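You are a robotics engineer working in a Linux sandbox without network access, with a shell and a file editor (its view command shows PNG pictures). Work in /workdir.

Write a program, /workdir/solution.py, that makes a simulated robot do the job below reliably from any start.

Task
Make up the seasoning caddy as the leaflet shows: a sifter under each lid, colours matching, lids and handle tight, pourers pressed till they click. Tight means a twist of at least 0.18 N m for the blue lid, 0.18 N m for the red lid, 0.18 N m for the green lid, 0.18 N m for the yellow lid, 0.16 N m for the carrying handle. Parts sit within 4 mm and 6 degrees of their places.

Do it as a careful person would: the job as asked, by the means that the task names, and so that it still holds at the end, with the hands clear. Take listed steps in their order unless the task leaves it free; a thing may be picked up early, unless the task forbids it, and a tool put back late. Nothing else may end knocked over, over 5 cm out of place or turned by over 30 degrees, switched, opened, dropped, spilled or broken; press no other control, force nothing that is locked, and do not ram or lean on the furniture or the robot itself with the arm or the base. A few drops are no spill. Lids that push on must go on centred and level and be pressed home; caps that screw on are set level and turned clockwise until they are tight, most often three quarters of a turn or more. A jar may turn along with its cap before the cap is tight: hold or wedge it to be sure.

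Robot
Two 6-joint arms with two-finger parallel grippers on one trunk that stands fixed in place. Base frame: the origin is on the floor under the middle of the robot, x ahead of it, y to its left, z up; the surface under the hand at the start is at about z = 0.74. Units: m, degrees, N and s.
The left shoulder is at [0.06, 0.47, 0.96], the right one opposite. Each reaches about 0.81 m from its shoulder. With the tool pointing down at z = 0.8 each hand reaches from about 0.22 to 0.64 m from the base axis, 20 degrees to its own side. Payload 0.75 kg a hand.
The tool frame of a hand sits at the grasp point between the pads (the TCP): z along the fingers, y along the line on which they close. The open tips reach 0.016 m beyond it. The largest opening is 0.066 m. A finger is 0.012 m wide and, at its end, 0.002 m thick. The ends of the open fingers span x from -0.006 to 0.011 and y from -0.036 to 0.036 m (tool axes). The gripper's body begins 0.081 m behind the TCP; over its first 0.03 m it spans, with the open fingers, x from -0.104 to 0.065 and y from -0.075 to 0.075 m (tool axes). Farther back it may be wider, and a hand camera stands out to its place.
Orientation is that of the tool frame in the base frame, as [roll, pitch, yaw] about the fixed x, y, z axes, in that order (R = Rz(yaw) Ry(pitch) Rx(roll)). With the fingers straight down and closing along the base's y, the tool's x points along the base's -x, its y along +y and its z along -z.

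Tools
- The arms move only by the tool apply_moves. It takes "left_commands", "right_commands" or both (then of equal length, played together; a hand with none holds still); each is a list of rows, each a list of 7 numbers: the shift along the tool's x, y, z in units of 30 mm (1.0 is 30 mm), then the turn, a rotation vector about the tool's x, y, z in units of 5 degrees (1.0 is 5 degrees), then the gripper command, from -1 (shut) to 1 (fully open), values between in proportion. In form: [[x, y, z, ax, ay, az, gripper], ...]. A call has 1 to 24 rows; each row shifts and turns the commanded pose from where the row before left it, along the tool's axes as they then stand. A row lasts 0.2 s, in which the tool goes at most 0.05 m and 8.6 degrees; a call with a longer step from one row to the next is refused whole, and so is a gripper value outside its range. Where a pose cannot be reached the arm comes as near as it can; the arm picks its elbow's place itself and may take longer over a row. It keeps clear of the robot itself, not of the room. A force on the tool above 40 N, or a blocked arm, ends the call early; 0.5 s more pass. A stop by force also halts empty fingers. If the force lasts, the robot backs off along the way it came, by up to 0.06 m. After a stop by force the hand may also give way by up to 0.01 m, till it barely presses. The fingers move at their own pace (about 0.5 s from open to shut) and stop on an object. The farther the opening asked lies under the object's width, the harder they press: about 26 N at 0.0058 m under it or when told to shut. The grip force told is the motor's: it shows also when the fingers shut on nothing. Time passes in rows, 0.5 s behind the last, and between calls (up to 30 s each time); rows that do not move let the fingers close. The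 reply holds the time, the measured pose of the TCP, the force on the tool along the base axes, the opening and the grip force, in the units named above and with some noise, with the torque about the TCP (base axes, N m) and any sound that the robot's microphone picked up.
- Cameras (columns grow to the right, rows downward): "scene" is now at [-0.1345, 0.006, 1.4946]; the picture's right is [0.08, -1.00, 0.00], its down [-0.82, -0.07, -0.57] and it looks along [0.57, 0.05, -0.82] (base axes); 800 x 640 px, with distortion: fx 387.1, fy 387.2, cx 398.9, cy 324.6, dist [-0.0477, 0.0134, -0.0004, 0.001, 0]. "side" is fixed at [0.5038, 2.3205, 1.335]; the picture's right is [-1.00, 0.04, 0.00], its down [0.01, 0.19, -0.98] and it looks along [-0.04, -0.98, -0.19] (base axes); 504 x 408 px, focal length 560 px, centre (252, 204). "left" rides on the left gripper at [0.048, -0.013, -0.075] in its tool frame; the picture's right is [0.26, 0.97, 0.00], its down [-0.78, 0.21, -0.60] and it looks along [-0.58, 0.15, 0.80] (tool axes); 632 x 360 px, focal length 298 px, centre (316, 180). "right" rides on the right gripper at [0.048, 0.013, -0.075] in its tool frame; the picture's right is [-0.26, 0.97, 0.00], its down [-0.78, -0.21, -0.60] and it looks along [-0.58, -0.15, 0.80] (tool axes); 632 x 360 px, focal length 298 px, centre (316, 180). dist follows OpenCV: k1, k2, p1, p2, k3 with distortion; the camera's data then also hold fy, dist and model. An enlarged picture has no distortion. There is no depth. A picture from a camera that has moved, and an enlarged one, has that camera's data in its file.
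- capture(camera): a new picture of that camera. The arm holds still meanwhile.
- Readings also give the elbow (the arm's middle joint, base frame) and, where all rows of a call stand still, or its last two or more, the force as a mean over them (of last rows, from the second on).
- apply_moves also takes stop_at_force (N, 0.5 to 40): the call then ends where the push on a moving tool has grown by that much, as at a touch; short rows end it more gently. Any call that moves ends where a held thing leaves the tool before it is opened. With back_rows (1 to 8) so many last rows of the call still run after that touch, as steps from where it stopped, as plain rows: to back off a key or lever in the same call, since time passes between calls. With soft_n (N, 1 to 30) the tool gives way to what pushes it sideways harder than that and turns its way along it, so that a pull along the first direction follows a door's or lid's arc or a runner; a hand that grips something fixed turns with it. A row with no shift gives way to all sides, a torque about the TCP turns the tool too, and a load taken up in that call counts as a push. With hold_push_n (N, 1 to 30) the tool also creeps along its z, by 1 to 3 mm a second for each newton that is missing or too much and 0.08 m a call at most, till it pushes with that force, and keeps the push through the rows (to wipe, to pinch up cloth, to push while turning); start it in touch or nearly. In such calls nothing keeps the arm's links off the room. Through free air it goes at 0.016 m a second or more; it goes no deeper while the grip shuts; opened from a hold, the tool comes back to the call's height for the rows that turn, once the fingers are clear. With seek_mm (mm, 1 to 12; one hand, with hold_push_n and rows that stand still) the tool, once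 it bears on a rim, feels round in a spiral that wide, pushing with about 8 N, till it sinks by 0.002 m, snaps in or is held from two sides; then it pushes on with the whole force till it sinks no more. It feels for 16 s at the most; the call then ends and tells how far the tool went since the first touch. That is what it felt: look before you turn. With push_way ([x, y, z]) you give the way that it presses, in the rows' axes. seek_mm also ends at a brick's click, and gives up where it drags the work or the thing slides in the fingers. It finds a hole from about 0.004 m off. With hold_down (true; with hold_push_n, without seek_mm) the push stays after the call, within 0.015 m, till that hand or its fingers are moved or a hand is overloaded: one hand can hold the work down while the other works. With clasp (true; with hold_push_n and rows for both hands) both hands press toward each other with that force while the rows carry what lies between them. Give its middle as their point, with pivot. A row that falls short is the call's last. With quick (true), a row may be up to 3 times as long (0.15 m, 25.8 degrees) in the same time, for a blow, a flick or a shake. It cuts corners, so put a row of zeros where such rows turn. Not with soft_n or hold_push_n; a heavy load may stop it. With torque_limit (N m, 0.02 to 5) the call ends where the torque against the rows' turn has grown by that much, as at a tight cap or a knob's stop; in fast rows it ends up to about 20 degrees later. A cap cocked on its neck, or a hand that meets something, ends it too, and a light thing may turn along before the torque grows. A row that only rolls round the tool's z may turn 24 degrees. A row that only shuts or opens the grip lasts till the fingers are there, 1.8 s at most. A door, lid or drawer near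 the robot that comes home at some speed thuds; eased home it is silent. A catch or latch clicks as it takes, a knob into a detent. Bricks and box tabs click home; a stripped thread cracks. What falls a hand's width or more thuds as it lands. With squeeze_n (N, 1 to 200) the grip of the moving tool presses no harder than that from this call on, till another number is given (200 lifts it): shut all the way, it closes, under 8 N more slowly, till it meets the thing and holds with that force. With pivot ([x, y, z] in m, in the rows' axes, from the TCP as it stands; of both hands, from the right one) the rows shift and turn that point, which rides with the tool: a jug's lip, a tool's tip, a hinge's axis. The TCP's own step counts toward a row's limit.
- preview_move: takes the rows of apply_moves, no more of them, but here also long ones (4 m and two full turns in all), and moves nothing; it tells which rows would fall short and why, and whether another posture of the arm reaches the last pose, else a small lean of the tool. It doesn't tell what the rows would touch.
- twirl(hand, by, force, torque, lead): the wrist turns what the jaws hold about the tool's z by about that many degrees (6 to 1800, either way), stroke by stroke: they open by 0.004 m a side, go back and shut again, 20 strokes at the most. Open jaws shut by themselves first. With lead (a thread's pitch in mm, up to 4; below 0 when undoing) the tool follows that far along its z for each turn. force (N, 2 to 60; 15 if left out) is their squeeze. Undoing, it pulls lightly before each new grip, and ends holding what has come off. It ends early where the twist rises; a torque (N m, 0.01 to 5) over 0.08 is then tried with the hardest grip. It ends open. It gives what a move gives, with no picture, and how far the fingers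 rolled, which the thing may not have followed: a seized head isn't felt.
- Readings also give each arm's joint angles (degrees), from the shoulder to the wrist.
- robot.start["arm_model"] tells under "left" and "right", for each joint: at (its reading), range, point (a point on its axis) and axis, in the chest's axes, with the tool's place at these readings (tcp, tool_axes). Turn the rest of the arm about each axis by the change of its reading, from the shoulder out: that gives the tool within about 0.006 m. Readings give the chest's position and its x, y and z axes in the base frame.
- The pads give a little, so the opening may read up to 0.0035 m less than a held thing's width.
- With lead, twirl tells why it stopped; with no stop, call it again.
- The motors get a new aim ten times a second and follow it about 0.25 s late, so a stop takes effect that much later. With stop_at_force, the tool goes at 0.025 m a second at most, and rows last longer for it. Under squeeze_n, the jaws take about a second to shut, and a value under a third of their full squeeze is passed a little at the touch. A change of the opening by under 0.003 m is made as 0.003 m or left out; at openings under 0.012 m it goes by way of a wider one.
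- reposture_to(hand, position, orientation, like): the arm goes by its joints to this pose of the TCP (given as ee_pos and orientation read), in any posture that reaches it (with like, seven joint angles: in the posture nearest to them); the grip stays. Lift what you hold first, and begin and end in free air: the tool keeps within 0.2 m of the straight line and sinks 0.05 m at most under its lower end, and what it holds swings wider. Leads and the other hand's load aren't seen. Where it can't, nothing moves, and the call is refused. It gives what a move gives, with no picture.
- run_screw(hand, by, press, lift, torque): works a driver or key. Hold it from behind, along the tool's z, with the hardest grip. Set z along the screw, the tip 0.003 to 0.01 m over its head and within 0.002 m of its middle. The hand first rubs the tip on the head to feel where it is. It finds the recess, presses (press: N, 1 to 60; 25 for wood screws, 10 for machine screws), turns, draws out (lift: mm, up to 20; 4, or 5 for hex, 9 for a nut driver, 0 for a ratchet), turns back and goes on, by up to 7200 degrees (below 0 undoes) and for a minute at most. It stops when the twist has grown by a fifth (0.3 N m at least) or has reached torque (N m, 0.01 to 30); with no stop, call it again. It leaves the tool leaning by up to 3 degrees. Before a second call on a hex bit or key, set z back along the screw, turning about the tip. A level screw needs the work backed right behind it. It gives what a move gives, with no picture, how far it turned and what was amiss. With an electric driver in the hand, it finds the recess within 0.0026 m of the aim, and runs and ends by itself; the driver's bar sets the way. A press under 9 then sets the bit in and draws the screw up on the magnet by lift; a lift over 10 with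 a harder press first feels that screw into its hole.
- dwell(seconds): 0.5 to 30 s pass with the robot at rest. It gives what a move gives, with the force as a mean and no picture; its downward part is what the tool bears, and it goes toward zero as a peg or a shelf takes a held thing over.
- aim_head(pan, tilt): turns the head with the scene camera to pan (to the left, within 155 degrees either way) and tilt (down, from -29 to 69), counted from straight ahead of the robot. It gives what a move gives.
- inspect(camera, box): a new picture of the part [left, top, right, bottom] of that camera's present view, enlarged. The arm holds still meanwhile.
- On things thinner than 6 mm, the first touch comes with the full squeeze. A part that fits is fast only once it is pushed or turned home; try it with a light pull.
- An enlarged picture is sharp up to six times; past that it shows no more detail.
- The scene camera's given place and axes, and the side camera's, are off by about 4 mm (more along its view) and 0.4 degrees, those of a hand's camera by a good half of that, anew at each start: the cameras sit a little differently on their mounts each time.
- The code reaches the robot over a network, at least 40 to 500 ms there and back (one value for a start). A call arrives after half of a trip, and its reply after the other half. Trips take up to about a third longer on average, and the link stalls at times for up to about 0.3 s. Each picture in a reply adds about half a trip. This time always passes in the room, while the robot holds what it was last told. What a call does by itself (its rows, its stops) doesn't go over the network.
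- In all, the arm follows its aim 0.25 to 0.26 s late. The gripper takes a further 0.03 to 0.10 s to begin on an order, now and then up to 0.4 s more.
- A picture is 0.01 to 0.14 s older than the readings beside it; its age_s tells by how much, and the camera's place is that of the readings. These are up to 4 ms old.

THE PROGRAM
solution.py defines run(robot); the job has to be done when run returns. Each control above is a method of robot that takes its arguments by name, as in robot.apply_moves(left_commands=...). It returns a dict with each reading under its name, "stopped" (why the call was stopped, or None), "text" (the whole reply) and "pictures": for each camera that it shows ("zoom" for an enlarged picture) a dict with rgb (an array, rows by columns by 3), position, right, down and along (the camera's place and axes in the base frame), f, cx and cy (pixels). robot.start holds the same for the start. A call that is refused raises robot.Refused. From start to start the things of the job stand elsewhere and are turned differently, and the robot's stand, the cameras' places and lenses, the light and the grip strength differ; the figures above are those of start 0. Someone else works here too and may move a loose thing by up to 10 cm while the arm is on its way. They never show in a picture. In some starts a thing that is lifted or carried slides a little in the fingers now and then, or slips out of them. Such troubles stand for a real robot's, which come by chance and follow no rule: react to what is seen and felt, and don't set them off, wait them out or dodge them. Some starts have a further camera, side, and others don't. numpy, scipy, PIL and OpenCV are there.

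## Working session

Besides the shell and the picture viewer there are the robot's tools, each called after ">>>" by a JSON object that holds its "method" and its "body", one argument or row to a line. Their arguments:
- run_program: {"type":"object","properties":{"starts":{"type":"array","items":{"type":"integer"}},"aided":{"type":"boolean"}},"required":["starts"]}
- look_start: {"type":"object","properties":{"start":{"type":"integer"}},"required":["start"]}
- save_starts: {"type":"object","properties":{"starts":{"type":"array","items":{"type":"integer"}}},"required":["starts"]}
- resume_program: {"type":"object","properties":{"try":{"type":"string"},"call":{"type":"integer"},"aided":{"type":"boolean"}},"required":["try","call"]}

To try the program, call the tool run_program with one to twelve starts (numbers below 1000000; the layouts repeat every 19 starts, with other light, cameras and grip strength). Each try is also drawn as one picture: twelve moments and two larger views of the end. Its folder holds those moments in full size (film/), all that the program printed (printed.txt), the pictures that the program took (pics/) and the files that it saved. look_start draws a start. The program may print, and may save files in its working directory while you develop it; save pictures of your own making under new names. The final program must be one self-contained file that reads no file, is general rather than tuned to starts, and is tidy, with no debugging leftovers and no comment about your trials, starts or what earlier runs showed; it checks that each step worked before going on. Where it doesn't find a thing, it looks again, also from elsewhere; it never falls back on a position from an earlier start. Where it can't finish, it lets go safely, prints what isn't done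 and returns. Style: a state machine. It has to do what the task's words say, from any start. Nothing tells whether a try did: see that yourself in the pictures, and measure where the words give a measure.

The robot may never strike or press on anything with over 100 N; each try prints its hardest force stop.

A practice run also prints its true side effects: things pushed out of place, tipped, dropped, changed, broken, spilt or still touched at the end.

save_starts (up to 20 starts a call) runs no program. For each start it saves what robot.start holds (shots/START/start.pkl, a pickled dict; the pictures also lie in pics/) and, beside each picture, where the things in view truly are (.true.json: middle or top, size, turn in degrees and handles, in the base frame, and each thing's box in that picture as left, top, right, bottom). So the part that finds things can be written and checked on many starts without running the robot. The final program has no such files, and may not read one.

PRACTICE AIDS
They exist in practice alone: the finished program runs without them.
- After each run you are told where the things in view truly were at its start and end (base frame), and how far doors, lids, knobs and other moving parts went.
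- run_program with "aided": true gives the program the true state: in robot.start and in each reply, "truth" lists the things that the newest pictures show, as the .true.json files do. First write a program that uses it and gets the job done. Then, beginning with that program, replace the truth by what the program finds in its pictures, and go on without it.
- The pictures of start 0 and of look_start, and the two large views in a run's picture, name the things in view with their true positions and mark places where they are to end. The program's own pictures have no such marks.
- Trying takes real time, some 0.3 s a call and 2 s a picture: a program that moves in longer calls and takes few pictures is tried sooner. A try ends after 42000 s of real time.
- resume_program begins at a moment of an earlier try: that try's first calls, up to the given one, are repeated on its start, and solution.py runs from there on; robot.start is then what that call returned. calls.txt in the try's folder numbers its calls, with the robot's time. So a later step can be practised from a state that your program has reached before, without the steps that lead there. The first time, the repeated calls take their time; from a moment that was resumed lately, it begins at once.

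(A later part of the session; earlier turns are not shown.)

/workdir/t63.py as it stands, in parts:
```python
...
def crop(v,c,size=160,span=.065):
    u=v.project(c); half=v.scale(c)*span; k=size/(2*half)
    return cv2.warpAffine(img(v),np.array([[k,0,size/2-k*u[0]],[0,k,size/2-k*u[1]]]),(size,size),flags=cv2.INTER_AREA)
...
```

View /workdir/tmp/b.png

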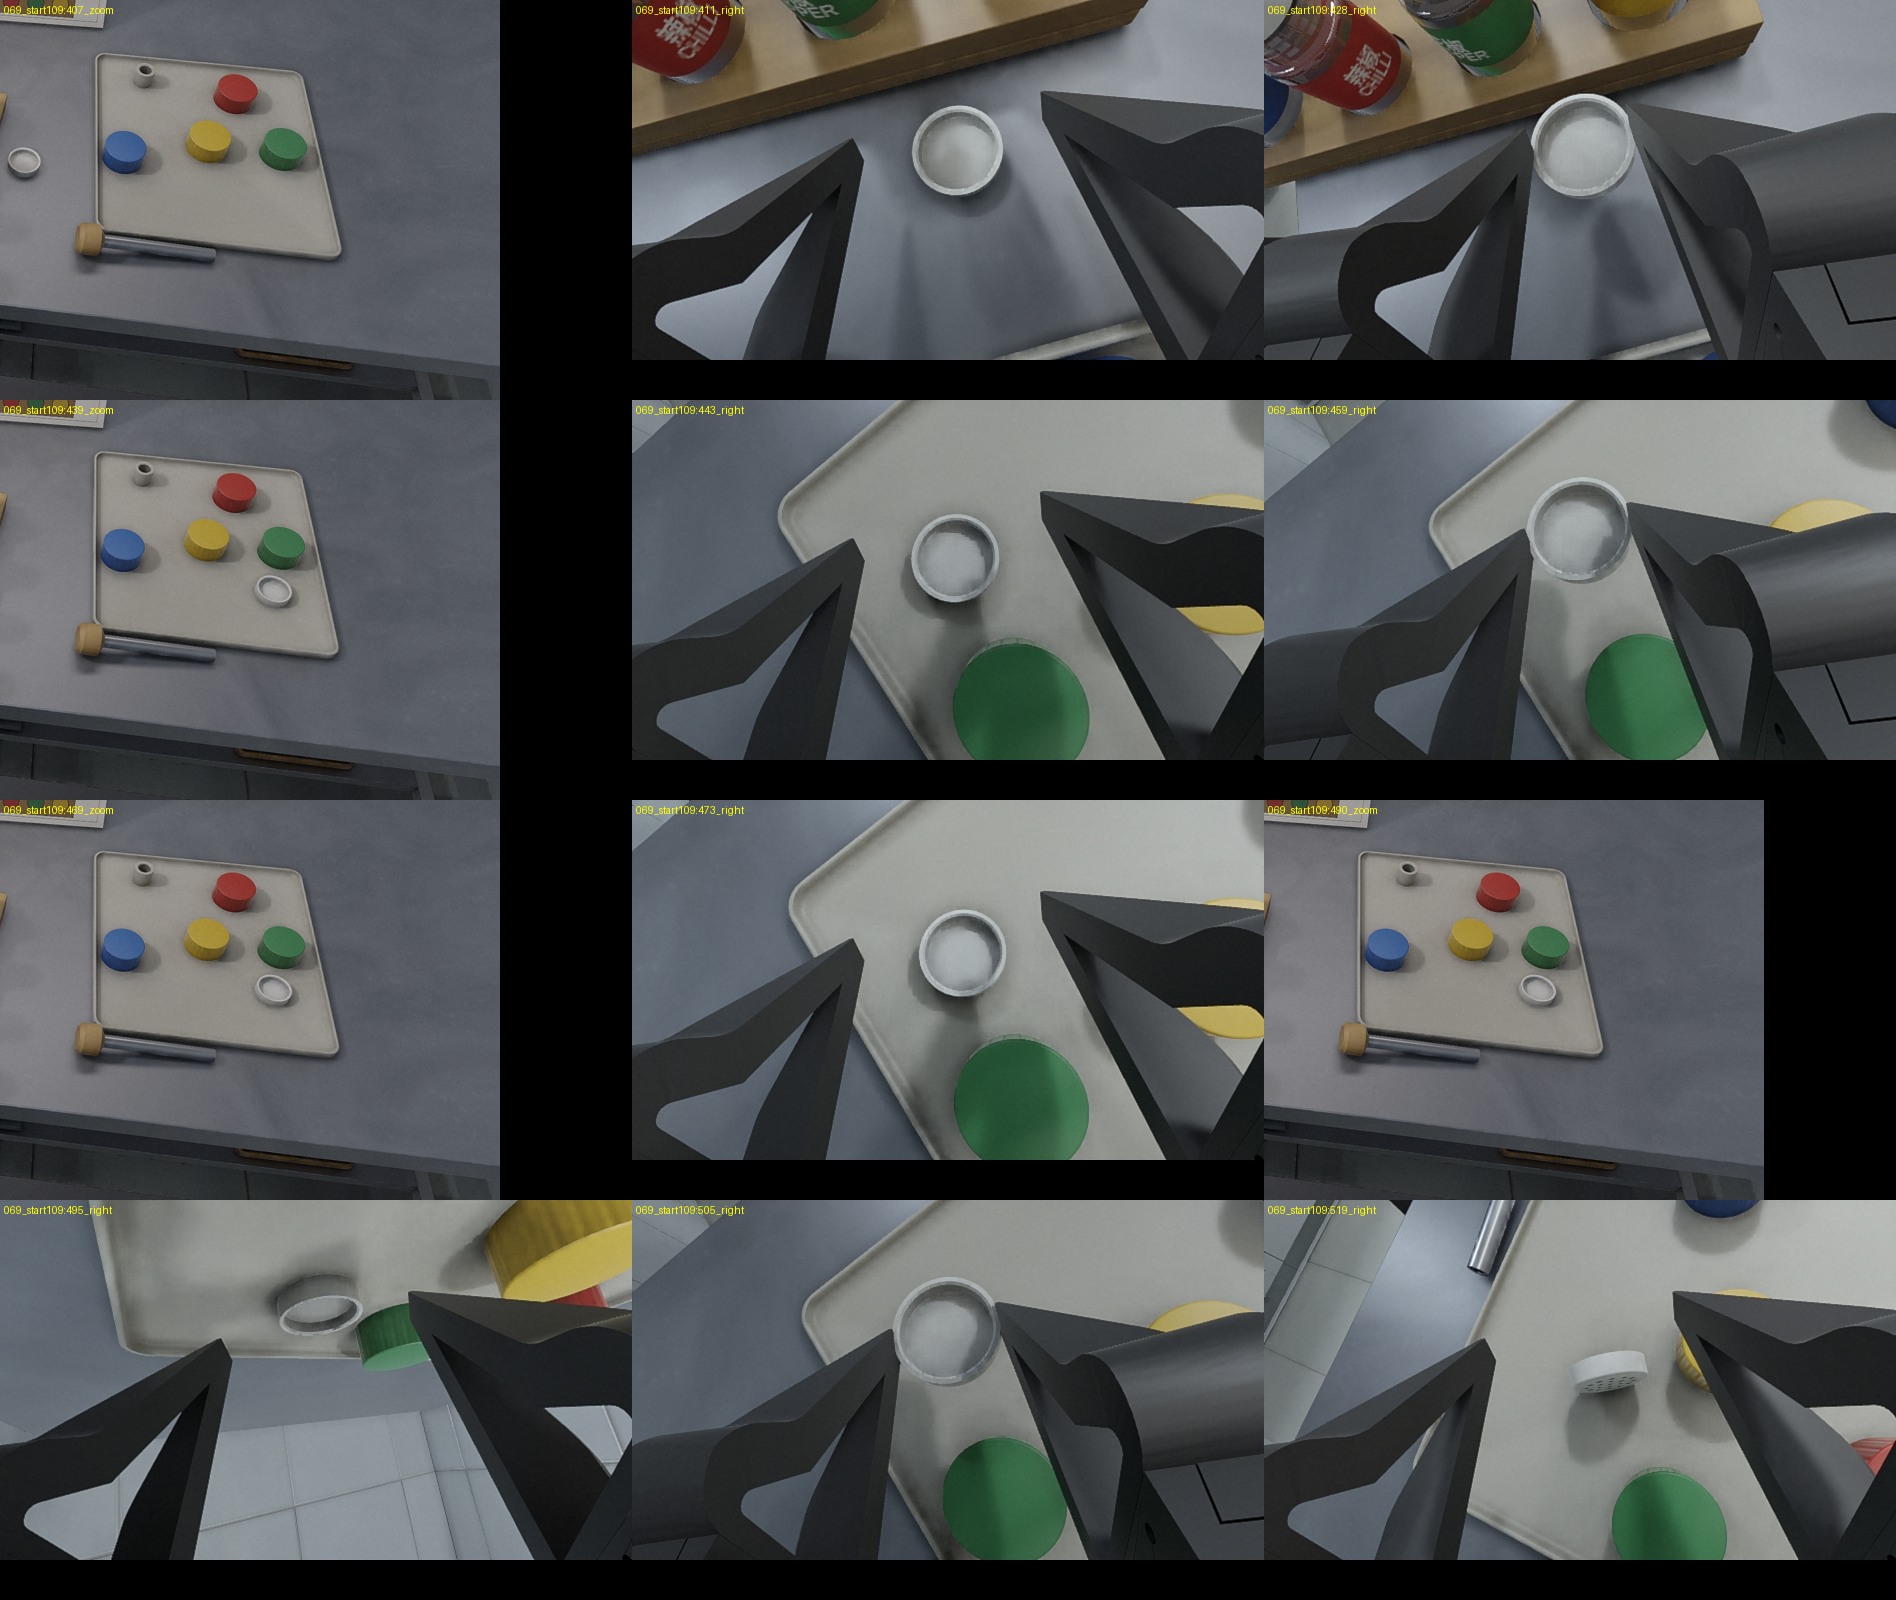

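```bash
cd /workdir && python3 - <<'E'
from PIL import Image
fs=['076_start101/v_1133_stack','076_start105/v_1112_stack','076_start128/v_1083_stack']
ims=[Image.open(f'runs/{f}.jpg') for f in fs]
print([i.size for i in ims])
S=Image.new('RGB',(1800,800))
for k,i in enumerate(ims):
    w,h=i.size
    S.paste(i.crop((w//2-150,h//2-230,w//2+150,h//2+170)).resize((600,800),Image.LANCZOS),(600*k,0))
S.save('tmp/b.png')
E
cat src/45_parts.py | sed -n 1,170p
```

```text
[(800, 640), (800, 640), (800, 640)]


# ---------------------------------------------------------------- parts

def profile(*corners):
    """The outline of a turned piece from its foot up, given as (radius, height) in mm."""
    return 0.001 * np.array(corners, float).T


# The room that each kind of part takes up.
BULK = {
    "jar": profile((23, 0), (23, 52), (18.5, 56), (18.5, 70)),
    "cruet": profile((22, 0), (22, 72), (12, 90), (12, 104)),
    "holder": profile((15, 0), (15, 61)),
    "sifter": profile((18.7, 0), (18.7, 10)),
    "lid": profile((23.3, 0), (23.3, 22.6)),
    "pourer": profile((7, 0), (7, 8.9), (13, 9), (13, 20), (11, 22), (4, 22.1), (2.5, 40)),
    "handle": profile((7, 0), (7, 117.9), (9, 118), (17, 124), (17, 142), (13, 146)),
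    "sleeve": profile((11.5, 0), (11.5, 23)),
    "stud": profile((11, 0), (11, 2), (4, 2.1), (4, 17)),
}
# The pieces of it that a camera makes out, with their colour (None: the part's own).
LOOKS = {
    "jar": [(None, profile((23.3, 19.8), (23.3, 45.9)))],
    "cruet": [(None, profile((22.3, 23.6), (22.3, 49.8)))],
    "holder": [("steel", profile((15, 0), (15, 57))), ("steel", profile((13, 60.5), (0, 60.5))),
               ("black", profile((3, 60.6), (0, 60.6)))],
    "sifter": [(None, profile((18.5, 9.8), (0, 9.8))), ("steel", profile((0, 0), (18.7, 0), (18.7, 9.8), (0, 9.8)))],
    "lid": [(None, profile((0, 0), (23.3, 0), (23.3, 22.6), (0, 22.6))), ("steel", profile((22.8, 22.6), (0, 22.6)))],
    "pourer": [(None, profile((0, 0), (5.5, 0), (7, 1.5), (7, 9), (13, 9), (13, 20))),
               ("steel", profile((4, 22), (2.5, 40), (0, 40))), ("steel", profile((13, 20), (11, 22), (0, 22))),
               ("steel", profile((0, 0), (5.5, 0), (7, 1.5), (7, 9)))],
    "handle": [(None, profile((9, 118), (17, 124), (17, 142), (13, 146), (0, 146))),
               ("steel", profile((0, 0), (7, 0), (7, 118))), ("steel", profile((13, 146), (0, 146)))],
}
# Further pieces by which a fallen part's foot is told from its top.
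ENDS = {
    "jar": [("steel", profile((0, 0), (23, 0), (23, 52), (18.5, 56), (18.5, 65), (16, 70), (0, 70)))],
    "cruet": [("steel", profile((0, 0), (22, 0), (22, 72), (10, 88), (10, 104), (0, 104)))],
    "sifter": [("steel", profile((0, 0), (16.2, 0))), (None, profile((0, 0), (18.5, 0))),
               ("steel", profile((1.3, 9.8), (0, 9.8)))],
    "lid": [("steel", profile((0, 0), (19.3, 0))), ("steel", profile((0, 0), (22.8, 0)))],
}
# The kinds that may rest on their sides.
LYING = ("pourer", "handle")
# The contrast from which a part counts as seen, and from which it does in the hand.
PLAIN, FAINT = 0.42, 0.36
# The match from which a part counts as found; grey ones have more look-alikes.
SURE = {"jar": 0.55, "cruet": 0.56, "lid": 0.55, "handle": 0.55, "holder": 0.62, "pourer": 0.66, "sifter": 0.7}
# The match from which a part counts as seen on its seat; a bare neck or well has much the same outline.
SEATED = {"jar": 0.48, "cruet": 0.59, "lid": 0.47, "handle": 0.48, "holder": 0.49, "pourer": 0.5, "sifter": 0.77}
# The evidence from which a part counts as found fallen.
AMPLE = 8


class Part(Outlined):
    """A turned part: where the middle of its foot is, and its axis from there to its top."""
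    # Whether it has to be stood up again, and whether it may lie any way.
    fallen = tumbled = False

    def __init__(self, kind, colour, p=(0, 0, 0), axis=UP):
        self.kind, self.colour = kind, colour
        self.p, self.axis = np.array(p, float), unit(axis)
        self.radius, self.height = BULK[kind].max(1)

    def __str__(self):
        return self.kind if self.colour in ("steel", "white", "wood") else f"{self.colour} {self.kind}"

    @property
    def middle(self):
        return self.at(self.height / 2)

    @property
    def mark(self):
        """The middle of the piece by which it is best made out."""
        return self.at(LOOKS[self.kind][0][1][1].mean())

    @property
    def upright(self):
        return self.axis[2] > 0.7

    def oddness(self):
        """How unlikely it is to rest with this axis, up to 1."""
        return 0.0 if self.upright else abs(self.axis[2])

    def shows_in(self, view):
        """Whether a view shows it just here surely enough for it to count as found."""
        return self.match(view) > SURE[self.kind]

    def at(self, height):
        return self.p + height * self.axis

    def posed(self, p, axis=UP, height=0.0):
        """The same part with this axis, and with the point at this height on it at p."""
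        return type(self)(self.kind, self.colour, p - height * unit(axis), axis)

    def shifted(self, shift):
        return self.posed(self.p + shift, self.axis)

    def turned(self, R, height):
        """The same part turned about the point at this height on its axis."""
        return self.posed(self.at(height), R @ self.axis, height)

    def pointing(self, axis):
        """The same part turned about its mark to have this axis."""
        return self.posed(self.mark, axis, norm(self.mark - self.p))

    def laid(self, point, axis):
        """The same part with this axis, at rest on a floor with its mark over a point of it."""
        part = self.pointing(axis)
        return part.shifted(point - at_height(part.mark, part.rings()[..., 2].min()))

    def into(self, p, R):
        """The same part in the frame at p with the axes R."""
        return self.posed((self.p - p) @ R, self.axis @ R)

    def out_of(self, p, R):
        """The same part, which is given in the frame at p with the axes R, in the base frame."""
        return self.posed(p + R @ self.p, R @ self.axis)

    def holds(self, points, shape, margin=0.0):
        """Whether points lie within a profile of the part, grown by a margin."""
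        d = points - self.p
        z = d @ self.axis
        r = np.sqrt(np.maximum(np.sum(d * d, -1) - z * z, 0))
        radii, heights = shape
        return (r < np.interp(z, heights, radii) + margin) & (z > heights[0] - margin) & (z < heights[-1] + margin)

    def rings(self, step=1.0, count=16):
        """Rings of points on its surface, at each corner of its bulk and at most a step apart."""
        radii, heights = BULK[self.kind]
        z = np.union1d(heights, np.arange(0, self.height, step))
        ring = heading(np.arange(count) * 2 * np.pi / count) @ between(UP, self.axis).T
        return self.p + z[:, None, None] * self.axis + np.interp(z, heights, radii)[:, None, None] * ring

    def hide_in(self, view):
        for pair in itertools.pairwise(self.rings()):
            view.hide(np.vstack(pair), 3)

    def edges(self, eye):
        sight = eye - self.p
        height = sight @ self.axis
        u = unit(sight - height * self.axis)
        v, away = np.cross(self.axis, u), max(sight @ u, 1e-6)
        groups = []
        for colour, shape in LOOKS[self.kind] + (ENDS.get(self.kind, []) if self.fallen else []):
            rows = []
            r, z = shape
            dr, dz = unit(np.diff(shape).T).T
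            for k in np.nonzero(r)[0]:
                angles = np.linspace(0, 2 * np.pi, int(12 + 1700 * r[k]), endpoint=False)
                out = np.outer(np.cos(angles), u) + np.outer(np.sin(angles), v)
                # A rim shows as an outline where just one of the faces that meet there faces the eye.
                below, above = ((dz[j] * (away * np.cos(angles) - r[k]) - dr[j] * (height - z[k])) / norm(sight)
                                if 0 <= j < len(dr) else -np.ones_like(angles) for j in (k - 1, k))
                least = 0.01 if 0 < k < len(dr) else 0.15
                for j, way, own, other in ((k - 1, -1, below, above), (k, 1, above, below)):
                    rows += [(self.at(z[k]) + r[k] * o, way * (dr[j] * o + dz[j] * self.axis), np.cross(self.axis, o))
                             for o in out[(own > least) & (other < 0)]]
            for k in np.nonzero(dz > 0.1)[0]:
                slope = dr[k] / dz[k]
                c = (r[k] + slope * (height - z[k])) / away
                for o in [c * u + side * np.sqrt(1 - c * c) * v for side in (1, -1)] if abs(c) < 1 else []:
                    rows += [(self.at(z[k] + h) + (r[k] + slope * h) * o, -o, dr[k] * o + dz[k] * self.axis)
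                             for h in np.arange(0.001, z[k + 1] - z[k], 0.0025 * norm(sight) / away)]
            if not rows:
                continue
            points, inward, along = np.array(rows).transpose(1, 0, 2)
            shown = np.ones(len(points), bool)
            if self.kind in LYING or self.fallen and len(r) > 5:
```

View /workdir/tmp/b.png

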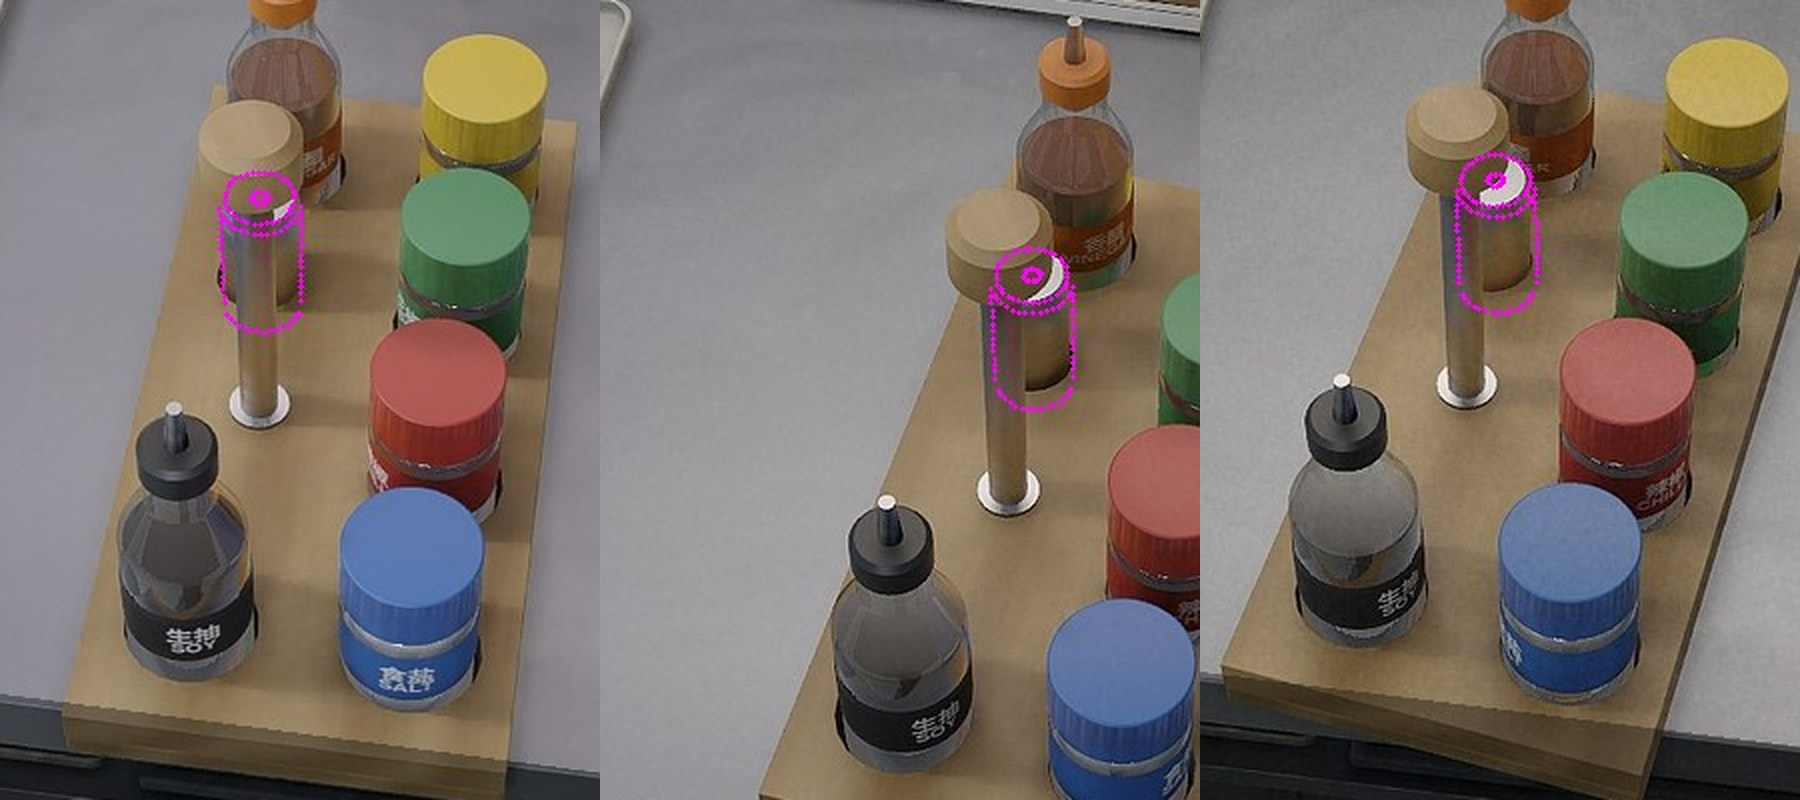

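```bash
cd /workdir; grep -n "load.*False\|TROUBLE" runs/076_*/dev.log | cut -c1-220
```

```text
runs/076_start103/dev.log:18:[107 218s] TROUBLE fetch red jar the left hand was stopped: stopped in row 2 (left hand): the held thing left the tool; the commanded pose is now the measured one
runs/076_start104/dev.log:30:[139 281s] TROUBLE fetch green jar the left camera does not see it where it was
runs/076_start104/dev.log:217:[824 1508s] TROUBLE place black cruet the left hand was stopped: stopped in row 6 (left hand): the held thing left the tool; the commanded pose is now the measured one
```

```bash
cd /workdir && cat src/60_plan.py
```

```text
# ---------------------------------------------------------------- planning

# How a part is gripped: at which heights along it, how far the fingertips reach past its axis there,
# and at which angles in degrees between the fingers and that axis. The best choices come first.
Grip = namedtuple("Grip", "heights overlap angles")
GRIPS = {
    "jar": Grip((0.043,), 0.008, (20, 30, 40, 10, 0)),
    "cruet": Grip((0.062,), 0.008, (20, 30, 40, 10, 0)),
    "holder": Grip((0.045,), 0.008, (20, 30, 40, 10, 0)),
    "sifter": Grip((0.007,), 0.0035, (0, 10, 20, 30, 40, -20, -35)),
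    "lid": Grip((0.014, 0.0175), 0.008, (0, 10, 20, 30, 40, -20, -35)),
    "pourer": Grip((0.016,), 0.005, (30, 45, 20, 55, 65, 75, 90, -45, -55, -65)),
    "handle": Grip((0.133,), 0.008, (-70, -60, -80, -90, -100, 0, 10)),
}
# Further grips that serve to move a part to another spot.
RELAY_GRIPS = GRIPS | {
    "pourer": GRIPS["pourer"]._replace(angles=(*GRIPS["pourer"].angles, 105, 120, -105, -120)),
    "handle": Grip((0.09, 0.11, 0.06, 0.035), 0.004, (90, 75, 105, 60, 120, -90, -75, -105, -60, -120)),
}
# A fallen part is gripped near its middle if there is room, at whatever angle lets the hand turn it up again.
ANY_ANGLE = (45, 30, 60, 15, -45, -30, -60, 75, 90, -75, 105, -105, 120, -120, 135, -135, 150, -150, 180)
FALLEN_GRIPS = {
    "jar": Grip((0.037, 0.022, 0.01), 0.006, ANY_ANGLE),
    "cruet": Grip((0.045, 0.064, 0.025), 0.006, ANY_ANGLE),
    "holder": Grip((0.033, 0.048, 0.015), 0.006, ANY_ANGLE),
    "lid": Grip((0.012,), 0.006, ANY_ANGLE),
    "sifter": Grip((0.007, 0.003), 0.002, ANY_ANGLE),
}
JAR_HOLD = Grip((0.027, 0.024), 0.007, (50, 57, 64))
TURNS = {"lid": Grip((0.014,), 0.008, (0, 10, 20, 30)), "handle": Grip((0.134,), 0.008, (0, 10, 20))}
PRESS = Grip((0.022,), 0.0, (0, 10, 20, 30))
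TIGHTEN = Grip((0.016, 0.018), 0.007, (20, 30, 40, 50))
# Walls beside the caddy's wells that the fingers can pinch: middle, direction and thickness.
Wall = namedtuple("Wall", "x y yaw width")
WALLS = [Wall(x, -0.038, 90 * DEG, 0.0236) for x in (0.0, -0.072, 0.072)] + [Wall(0.05, 0.0656, 0.0, 0.0188)]
# Where both hands reach all of the caddy: near the robot, lengthwise, its jars toward the right hand.
WORK_POSE, WORK_LEEWAY = np.array([0.38, 0.08, -8 * DEG]), np.array([0.025, 0.025, 6 * DEG])

# The bearings in which a part may be laid down.
YAWS = np.arange(0, 360, 60) * DEG

Grasp = namedtuple("Grasp", "height overlap angle")
Stance = namedtuple("Stance", "cost hand grasp p R q opening")


def grasps(grip):
    return [Grasp(height, grip.overlap, angle * DEG) for height in grip.heights for angle in grip.angles]


def grasp_point(part, grasp, R):
    """Where the TCP lies when the tool, with the axes R, grips the part so."""
    return part.at(grasp.height) - R @ [FINGER_X, 0, TIP - grasp.overlap]


def clearance(part, stance):
    """How far a hand must rise from a stance for its fingertips to be well over the part."""
    return part.rings()[..., 2].max() + 0.018 - (stance.p + TIP * stance.R[:, 2])[2]


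def grasp_axes(part, grasp, spin):
    frame = np.eye(3) if part.upright else rot_z(bearing(part.axis)) @ rot_y(np.pi / 2)
    return between(frame[:, 2], part.axis) @ frame @ hand_axes(spin, grasp.angle)


def strain(q):
    """What speaks against a posture: an arm near its stretch, and a wrist near its limits."""
    limits = np.r_[q[2] - 45 * DEG, q[4] - 22 * DEG, 112 * DEG - q[4], 70 * DEG - abs(q[3]), 140 * DEG - abs(q[5])]
    return np.maximum(-limits, 0) @ [0.15, 0.15, 0.1, 0.02, 0.02] / DEG


def crowding(relief, points, margins=(0.012, 0.008, 0.006, 0.004, 0.002), costs=(0, 0.3, 0.8, 2, 6)):
    """What speaks against having these points where they are; infinite if they touch something."""
    return next((cost for margin, cost in zip(margins, costs) if relief.clears(points, margin)), np.inf)


def finger_crowding(relief, point, points):
    """The crowding of fingers that grip at a point. Where there is no other way, they may brush a tray's rim."""
    past = relief.past_rim(point, points)
    cost = crowding(relief, points) if past < 0 else np.inf
    if cost == np.inf and -0.006 < past < RIM / 2 and points[:, 2].min() > TRAY_FLOOR + 0.002:
        return 12 + 1000 * past + crowding(relief, np.maximum(points, (-1, -1, Tray.LEVEL + 0.002)))
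    return cost


def stance_at(hand, relief, part, grasp, R, rise, near=WRIST_DOWN):
    """The stance in which a hand with the axes R grips a part and can rise straight up; None if it cannot."""
    p, R = hand.placing(part.p, R, part.axis) if hand.held else (grasp_point(part, grasp, R), R)
    q = hand.solve(p, R, near, 2 * DEG)
    top = None if q is None else hand.solve(p + rise * UP, R, q, 0.5 * DEG)
    if top is None:
        return None
    cost = strain(q) + crowding(relief, hand.body(q) - 0.005 * UP, (0.024, 0.016, 0.01), (0, 0.5, 2))
    cost += 3 * sum(alike(R, axes) for axes in hand.mishaps)
    width = width_at(part, grasp.height)
    best = (np.inf, None)
    for gap, penalty in ((0.016, 0), (0.011, 0.6), (0.007, 2)):
        if cost + penalty < best[0]:
            points = p + fingers(width + gap) @ R.T + 0.001 * UP
            best = min(best, (cost + penalty + finger_crowding(relief, part.at(grasp.height), points), width + gap),
                       key=lambda option: option[0])
    return Stance(best[0], hand, grasp, p, R, q, best[1]) if best[1] else None


def stances(hand, relief, part, grasp, rise, step=10 * DEG):
    """The stances for a grasp all round a part, best first."""
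    key, found = (hand, part, grasp, rise, step), []
    if key in relief.stances:
        return relief.stances[key]
    for spin in np.arange(0, 2 * np.pi, step):
        R = grasp_axes(part, grasp, spin)
        # Fingers that close level, or nearly, keep a lying part from rolling away.
        roll = abs(np.arcsin(R[2, 1]))
        stance = roll < 35 * DEG and (part.upright or R[2, 2] < 0) and stance_at(hand, relief, part, grasp, R, rise)
        if stance:
            found.append(stance._replace(cost=stance.cost + 4 * roll + 0.2 * abs(stance.q[5])))
    return relief.stances.setdefault(key, sorted(found, key=lambda stance: stance.cost))


def awkwardness(grip, grasp):
    """What speaks against a grasp wherever it is made: how far down it stands among the grip's choices."""
    return 0.4 * grip.angles.index(round(grasp.angle / DEG)) + 0.8 * grip.heights.index(grasp.height)


def plan_pick(hands, relief, part, grip):
    """Stances in which to take hold of a part, best first."""
    found = [stance._replace(cost=stance.cost + awkwardness(grip, grasp))
             for hand in hands for grasp in grasps(grip) for stance in stances(hand, relief, part, grasp, 0.04)[:2]]
    return sorted(found, key=lambda stance: stance.cost)


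def relay_grip(part):
    return (RELAY_GRIPS | FALLEN_GRIPS if part.fallen else RELAY_GRIPS)[part.kind]


def plan_transfer(hands, relief, part, target, grip):
    """The cost and the pair of stances that best pick a part up and set it down as target; or None."""
    best = (np.inf, None, None)
    for pick in plan_pick(hands, relief, part, grip):
        for place in stances(pick.hand, relief, target, pick.grasp, 0.035)[:4] if pick.cost < best[0] else []:
            cost = pick.cost + place.cost + 0.2 * norm(place.q - pick.q)
            best = min(best, (cost, pick, place), key=lambda option: option[0])
    return best if best[1] else None


def free_spots(world, relief, part, toward, axes=()):
    """The part set down on bare places, those nearest to a point first; with these axes, or as it usually rests."""
    front = world.edge.p[0] + 0.05
    floor = world.floor(level_grid((front, -0.5), (0.6, 0.7), TABLE, 0.04).reshape(-1, 3))
    floor = floor[floor[:, 2] < TOP]
    rooms = {z: relief.bare_room(z + 0.001) for z in (TABLE, TRAY_FLOOR)}
    for point in floor[np.argsort(norm(floor - at_height(toward, TABLE)))]:
        laid = [part.laid(point, axis) for axis in axes]
        for spot in laid or resting_poses(Part(part.kind, part.colour), point, YAWS):
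            core = np.linspace(spot.p, spot.at(spot.height), 8)
            if rooms[point[2]][relief.cells(core)].min() > part.radius + 0.018 and core[:, 0].min() > front - 0.001:
                yield spot


def plan_relay(world, hands, relief, part, target):
    """The cost and the stances of a transfer to a spot from which a hand can seat the part, and that spot; or None.

    A fallen part that cannot be stood up at once is first laid so that it can.
    If it is upside down, it may first have to be moved to where there is room for that.
    """
    grip = relay_grip(part)
    givers = [hand for hand in hands if plan_pick([hand], relief, part, grip)]
    stages = [((), None), (heading(YAWS), UP), ([-UP], heading(0))]
    for axes, then in stages[:1 + part.fallen + (part.axis[2] < -0.7)]:
        options = []
        for giver in givers:
            toward = np.array([0.38, (giver.shoulder[1] + target.p[1]) / 2])
            for spot in itertools.islice(free_spots(world, relief, part, toward, axes), 30):
                first = plan_transfer([giver], relief, part, spot, grip)
                if then is None:
                    second = first and plan_transfer(hands, relief, spot, target, GRIPS[part.kind])
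                else:
                    further = spot.laid(world.floor(spot.mark), then)
                    second = first and plan_transfer([giver], relief, spot, further, grip)
                if second:
                    # Off the trays, there is no rim to stop a laid part from rolling away.
                    may_roll = spot.fallen and world.floor(spot.mark)[2] < TRAY_FLOOR
                    options.append((first[0] + second[0] + 3 * norm(spot.p - part.p) + 4 * may_roll, *first[1:], spot))
        if options:
            return min(options, key=lambda option: option[0])
    return None


def sweeps(hand, relief, part, grasp, step):
    """Runs of stances in which a hand turns an upright part clockwise, by a step from each to the next."""
    runs = []
    for spin in np.arange(0, -4 * np.pi, -step):
        last = runs[-1][-1].q if runs and runs[-1] else WRIST_DOWN
        stance = stance_at(hand, relief, part, grasp, grasp_axes(part, grasp, spin), 0.025, last)
        if stance and runs and (not runs[-1] or np.abs(stance.q - last).max() < 3 * step):
            runs[-1].append(stance)
        else:
            runs.append([])
    return [run for run in runs if len(run) > 1]


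def swept(run):
    """The angle through which a run of stances turns."""
    return sum(norm(rot_vector(b.R @ a.R.T)) for a, b in itertools.pairwise(run))


def plan_stroke(hands, relief, part):
    """The longest easy run of stances that turns a part clockwise; or None."""
    best = (0.0, None)
    for hand, grasp in itertools.product(hands, grasps(TURNS[part.kind])):
        for run in sweeps(hand, relief, part, grasp, 7.5 * DEG):
            worth = (len(run) - 1) / (4 + np.mean([stance.cost for stance in run]))
            best = max(best, (worth, run), key=lambda option: option[0])
    return best[1]


def gap_between(a, b, opening_a, opening_b):
    """The least distance between two hands in these stances."""
    first, second = (s.hand.points(s.q, opening) for s, opening in ((a, opening_a), (b, opening_b)))
    return cKDTree(first).query(second, distance_upper_bound=0.05)[0].min()


def plan_tightening(hands, relief, jar, lid):
    """A stance that holds a jar, a short run of stances in which the other hand turns its lid, and the cost."""
    best = (np.inf, None, None)
    width = 2 * jar.radius
    for holder, turner in itertools.permutations(hands):
        holds = [stance for grasp in grasps(JAR_HOLD)
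                 for stance in stances(holder, relief, jar, grasp, 0.055, 4 * DEG)[:8]]
        runs = [run[k:k + 5] for grasp in grasps(TIGHTEN) if holds
                for run in sweeps(turner, relief, lid, grasp, 5 * DEG) for k in range(len(run) - 4)]
        runs = {(run[0].grasp, round(run[0].q[5], 3)): run for run in runs}.values()
        pairs = [(hold.cost + awkwardness(JAR_HOLD, hold.grasp) + awkwardness(TIGHTEN, run[0].grasp)
                  + np.mean([stance.cost for stance in run]), hold, run) for hold in holds for run in runs]
        for cost, hold, run in sorted(pairs, key=lambda pair: pair[0]):
            if cost >= best[0]:
                break
            if unit(hold.R[:2, 2]) @ unit(run[2].R[:2, 2]) < -0.7:
                gap = min(gap_between(hold, stance, width, stance.opening) for stance in run[::2])
                cost += 400 * max(0.015 - gap, 0) if gap > 0.0065 else np.inf
                best = min(best, (cost, hold, run), key=lambda option: option[0])
    return best if best[1] else None


def raised(hand, q, z):
    """Joint readings with the TCP lifted to this height, drawn toward the shoulder as far as that needs."""
    p, R = hand.pose(q)
    outward = heading(q[0])
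    options = (hand.solve(at_height(p, z) - back * outward, R, q) for back in np.arange(0, 0.2, 0.005))
    return q if z <= p[2] else next((found for found in options if found is not None), None)


def viewpoint(relief, stance, point, height):
    """Joint readings at least this high over a stance from which the camera sees a point well; or None.

    If need be, the hand leans less than in the stance, and is drawn back toward the shoulder.
    """
    hand, lean = stance.hand, rot_vector(between(-UP, stance.R[:, 2]))
    heights = height + np.arange(0, 0.12, 0.012)
    for back, less, z, share in itertools.product((0, 0.015, 0.03, 0.05), (0, 0.4, 0.8), heights, (1.0, 0.6, 0.0)):
        p, R = stance.p + z * UP, rot(-less * lean) @ stance.R
        # The point is to show midway between the fingers, and not beyond their tips.
        x, y, _ = (point - p) @ R
        shift = np.linalg.lstsq(R[:2, :2].T, [share * max(x + 0.008, 0), y], rcond=0.2)[0]
        q = hand.solve(p + np.r_[shift, 0] - back * heading(stance.q[0]), R, stance.q)
        if q is not None and hand.frames(q, point) and relief.clears(hand.points(q, OPEN), 0.008, 0.008):
            return q
    return None


def plan_lookouts(world, hand, aside):
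    """Spots all over a hand's half of the table, each with joint readings from which its camera sees it aslant.

    As far as the arm allows, the line of sight is turned by the angle aside from the way to the spot.
    """
    relief, (lens, axes) = Relief(world), hand.mount()
    for y, x in itertools.product(-hand.side * np.array([0.0, 0.2, 0.4, 0.6]), (0.32, 0.56)):
        spot = np.array([x, y + world.caddy.p[1] / 2, TABLE])
        for way, tilt in itertools.product(aside + np.array([0, -40, 40, -80, 80, -120, 120]) * DEG, (10 * DEG, 0)):
            R = hand_axes(bearing(spot - hand.shoulder) + way, tilt)
            q = hand.solve(spot - 0.34 * R @ axes @ unit([0, -0.15, 1]) - R @ lens, R, margin=5 * DEG)
            if q is not None and relief.clears(hand.points(q, OPEN), 0.03, 0.03):
                yield spot, q
                break


def plan_route(hand, relief, start, end, opening, others):
    """Joint readings to pass, up, across and down, clear of things and of the other hand's points; or None."""
    tree = cKDTree(others)

    def gap(points):
        return tree.query(points, distance_upper_bound=0.05)[0].min()

    def passable(a, b, margin, above, least_gap, tilt):
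        count = int(max(norm(hand.pose(a)[0] - hand.pose(b)[0]) / 0.012, np.abs(a - b).max() / (5 * DEG))) + 2
        for q in np.linspace(a, b, count)[1:-1]:
            points = hand.points(q, opening)
            if not relief.clears(points, margin, above) or gap(points) < least_gap:
                return False
            if hand.held and hand.held.kind in ("jar", "cruet", "holder") and not hand.held.fallen:
                if hand.carried(hand.pose(q)).axis[2] < np.cos(tilt):
                    return False
        return True

    apart = min(0.0375, *(gap(hand.points(q, opening)) for q in (start, end)))
    low, high = sorted(hand.pose(q)[0][2] for q in (start, end))
    # Where there is no other way, the hand may brush something as it rises, pass nearer to the other hand,
    # and tilt an open vessel further.
    leeways = (0.0, 0.8 * apart, 14 * DEG), (0.05, 0.6 * apart, 40 * DEG)
    for (dip, *limits), z in itertools.product(leeways, np.arange(low, max(high, 1.1), 0.025)):
        a, b = raised(hand, start, z), raised(hand, end, z)
        if a is not None and b is not None and passable(a, b, 0.016, 0.015, *limits):
            if passable(start, a, 0.002, -dip, *limits) and passable(b, end, 0.002, 0.0, *limits):
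                return [start, a, b, end]
    return None


def work_cost(world, x, y, yaw):
    """What speaks against working on the caddy at these poses: distance from WORK_POSE, and overhang."""
    off = np.stack([x - WORK_POSE[0], y - WORK_POSE[1], wrap(yaw - WORK_POSE[2])], -1) / WORK_LEEWAY
    front = x - np.abs(np.cos(yaw)) * Caddy.HALF[0] - np.abs(np.sin(yaw)) * Caddy.HALF[1]
    return np.sum(off * off, -1) + (np.maximum(world.edge.p[0] - front, 0) / 0.025) ** 4


def plan_slide(world):
    """Poses through which the caddy slides to where it is best worked on; None if it stands well enough."""
    here = world.caddy.state
    if work_cost(world, *here) < 1.5:
        return None
    steps = np.array([0.01, 0.01, 5 * DEG])
    counts = np.array([41, 41, 72])
    index = np.indices(counts).reshape(3, -1).T
    poses = here + (index - counts // 2) * steps
    corners = box(*zip(-Caddy.HALF, Caddy.HALF), (0, 0), 1)
    rim = np.array([*(row[0] for row in rectangle_edges(Caddy.HALF, 0.015)), *corners])
    relief = Relief(world, caddy=False)
    bare = relief.bare_room(TABLE + 0.002)
    room = np.empty(len(poses))
    for k, yaw in enumerate(poses[:counts[2], 2]):
        room[k::counts[2]] = bare[relief.cells(poses[k::counts[2], None] + rim @ rot_z(yaw).T)].min(1)
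    room = np.minimum(room, poses[:, 0] - world.edge.p[0] - 0.06)
    toll = 1 + 8 * np.exp(-np.maximum(room, -0.01) / 0.005)
    start = np.ravel_multi_index(counts // 2, counts)
    usable = room >= min(0.003, room[start] - 0.002)
    links = []
    for move in itertools.product((-1, 0, 1), repeat=3):
        a = np.nonzero(usable)[0]
        to = index[a] + move
        b = np.ravel_multi_index(to.T, counts, mode=("clip", "clip", "wrap"))
        keep = usable[b] & (a != b)
        links.append(((toll[a] + toll[b])[keep] * norm(move * steps * [1, 1, 0.13]), a[keep], b[keep]))
    length, a, b = (np.concatenate(column) for column in zip(*links))
    graph = csr_matrix((length, (a, b)), (len(poses),) * 2)
    way, before = csgraph.dijkstra(graph, indices=start, return_predecessors=True)
    cost = work_cost(world, *poses.T) + 200 * np.maximum(0.02 - room, 0)
    goal = np.argmin(cost + 3 * way)
    if cost[start] < cost[goal] + 1.5:
        return None
    path = [goal]
    while path[-1] != start:
        path.append(before[path[-1]])
    path = poses[path[::-1]]
    path[:, 2] = np.unwrap(path[:, 2])
    path[1:-1] = (path[:-2] + path[1:-1] + path[2:]) / 3
    return [Caddy(*pose) for pose in path]


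def pinch_pose(caddy, wall, flip, angle):
    R = hand_axes(caddy.yaw + wall.yaw + flip, angle)
    return caddy.at(wall.x, wall.y, -0.003) - R @ [FINGER_X, 0, TIP - 0.0055], R


def plan_pinch(world, hands, path):
    """The hand and the pinch that take the caddy farthest along a path, and how many of its poses that is."""
    around, loaded = Relief(world, caddy=False), Relief(world)
    best = (0.0, None, None, 0)
    for hand, wall, flip, angle in itertools.product(hands, WALLS, (0, np.pi), np.array([0, 12, 24, 36]) * DEG):
        qs = []
        for caddy in path:
            p, R = pinch_pose(caddy, wall, flip, angle)
            q = hand.solve(p, R, qs[-1] if qs else WRIST_DOWN, 2 * DEG)
            if q is None or hand.solve(p + 0.04 * UP, R, q) is None or not around.clears(hand.body(q), 0.016, 0.008):
                break
            qs.append(q)
        far_enough = len(qs) > min(3, len(path) - 1)
        if far_enough and loaded.clears(hand.points(qs[0], wall.width + 0.016) + 0.012 * UP, 0.004):
            worth = len(qs) / (4 + 50 * np.hypot(wall.x, wall.y) + 3 * angle + np.mean([strain(q) for q in qs]))
            best = max(best, (worth, hand, (wall, flip, angle), len(qs)), key=lambda option: option[0])
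    return best[1:]
```

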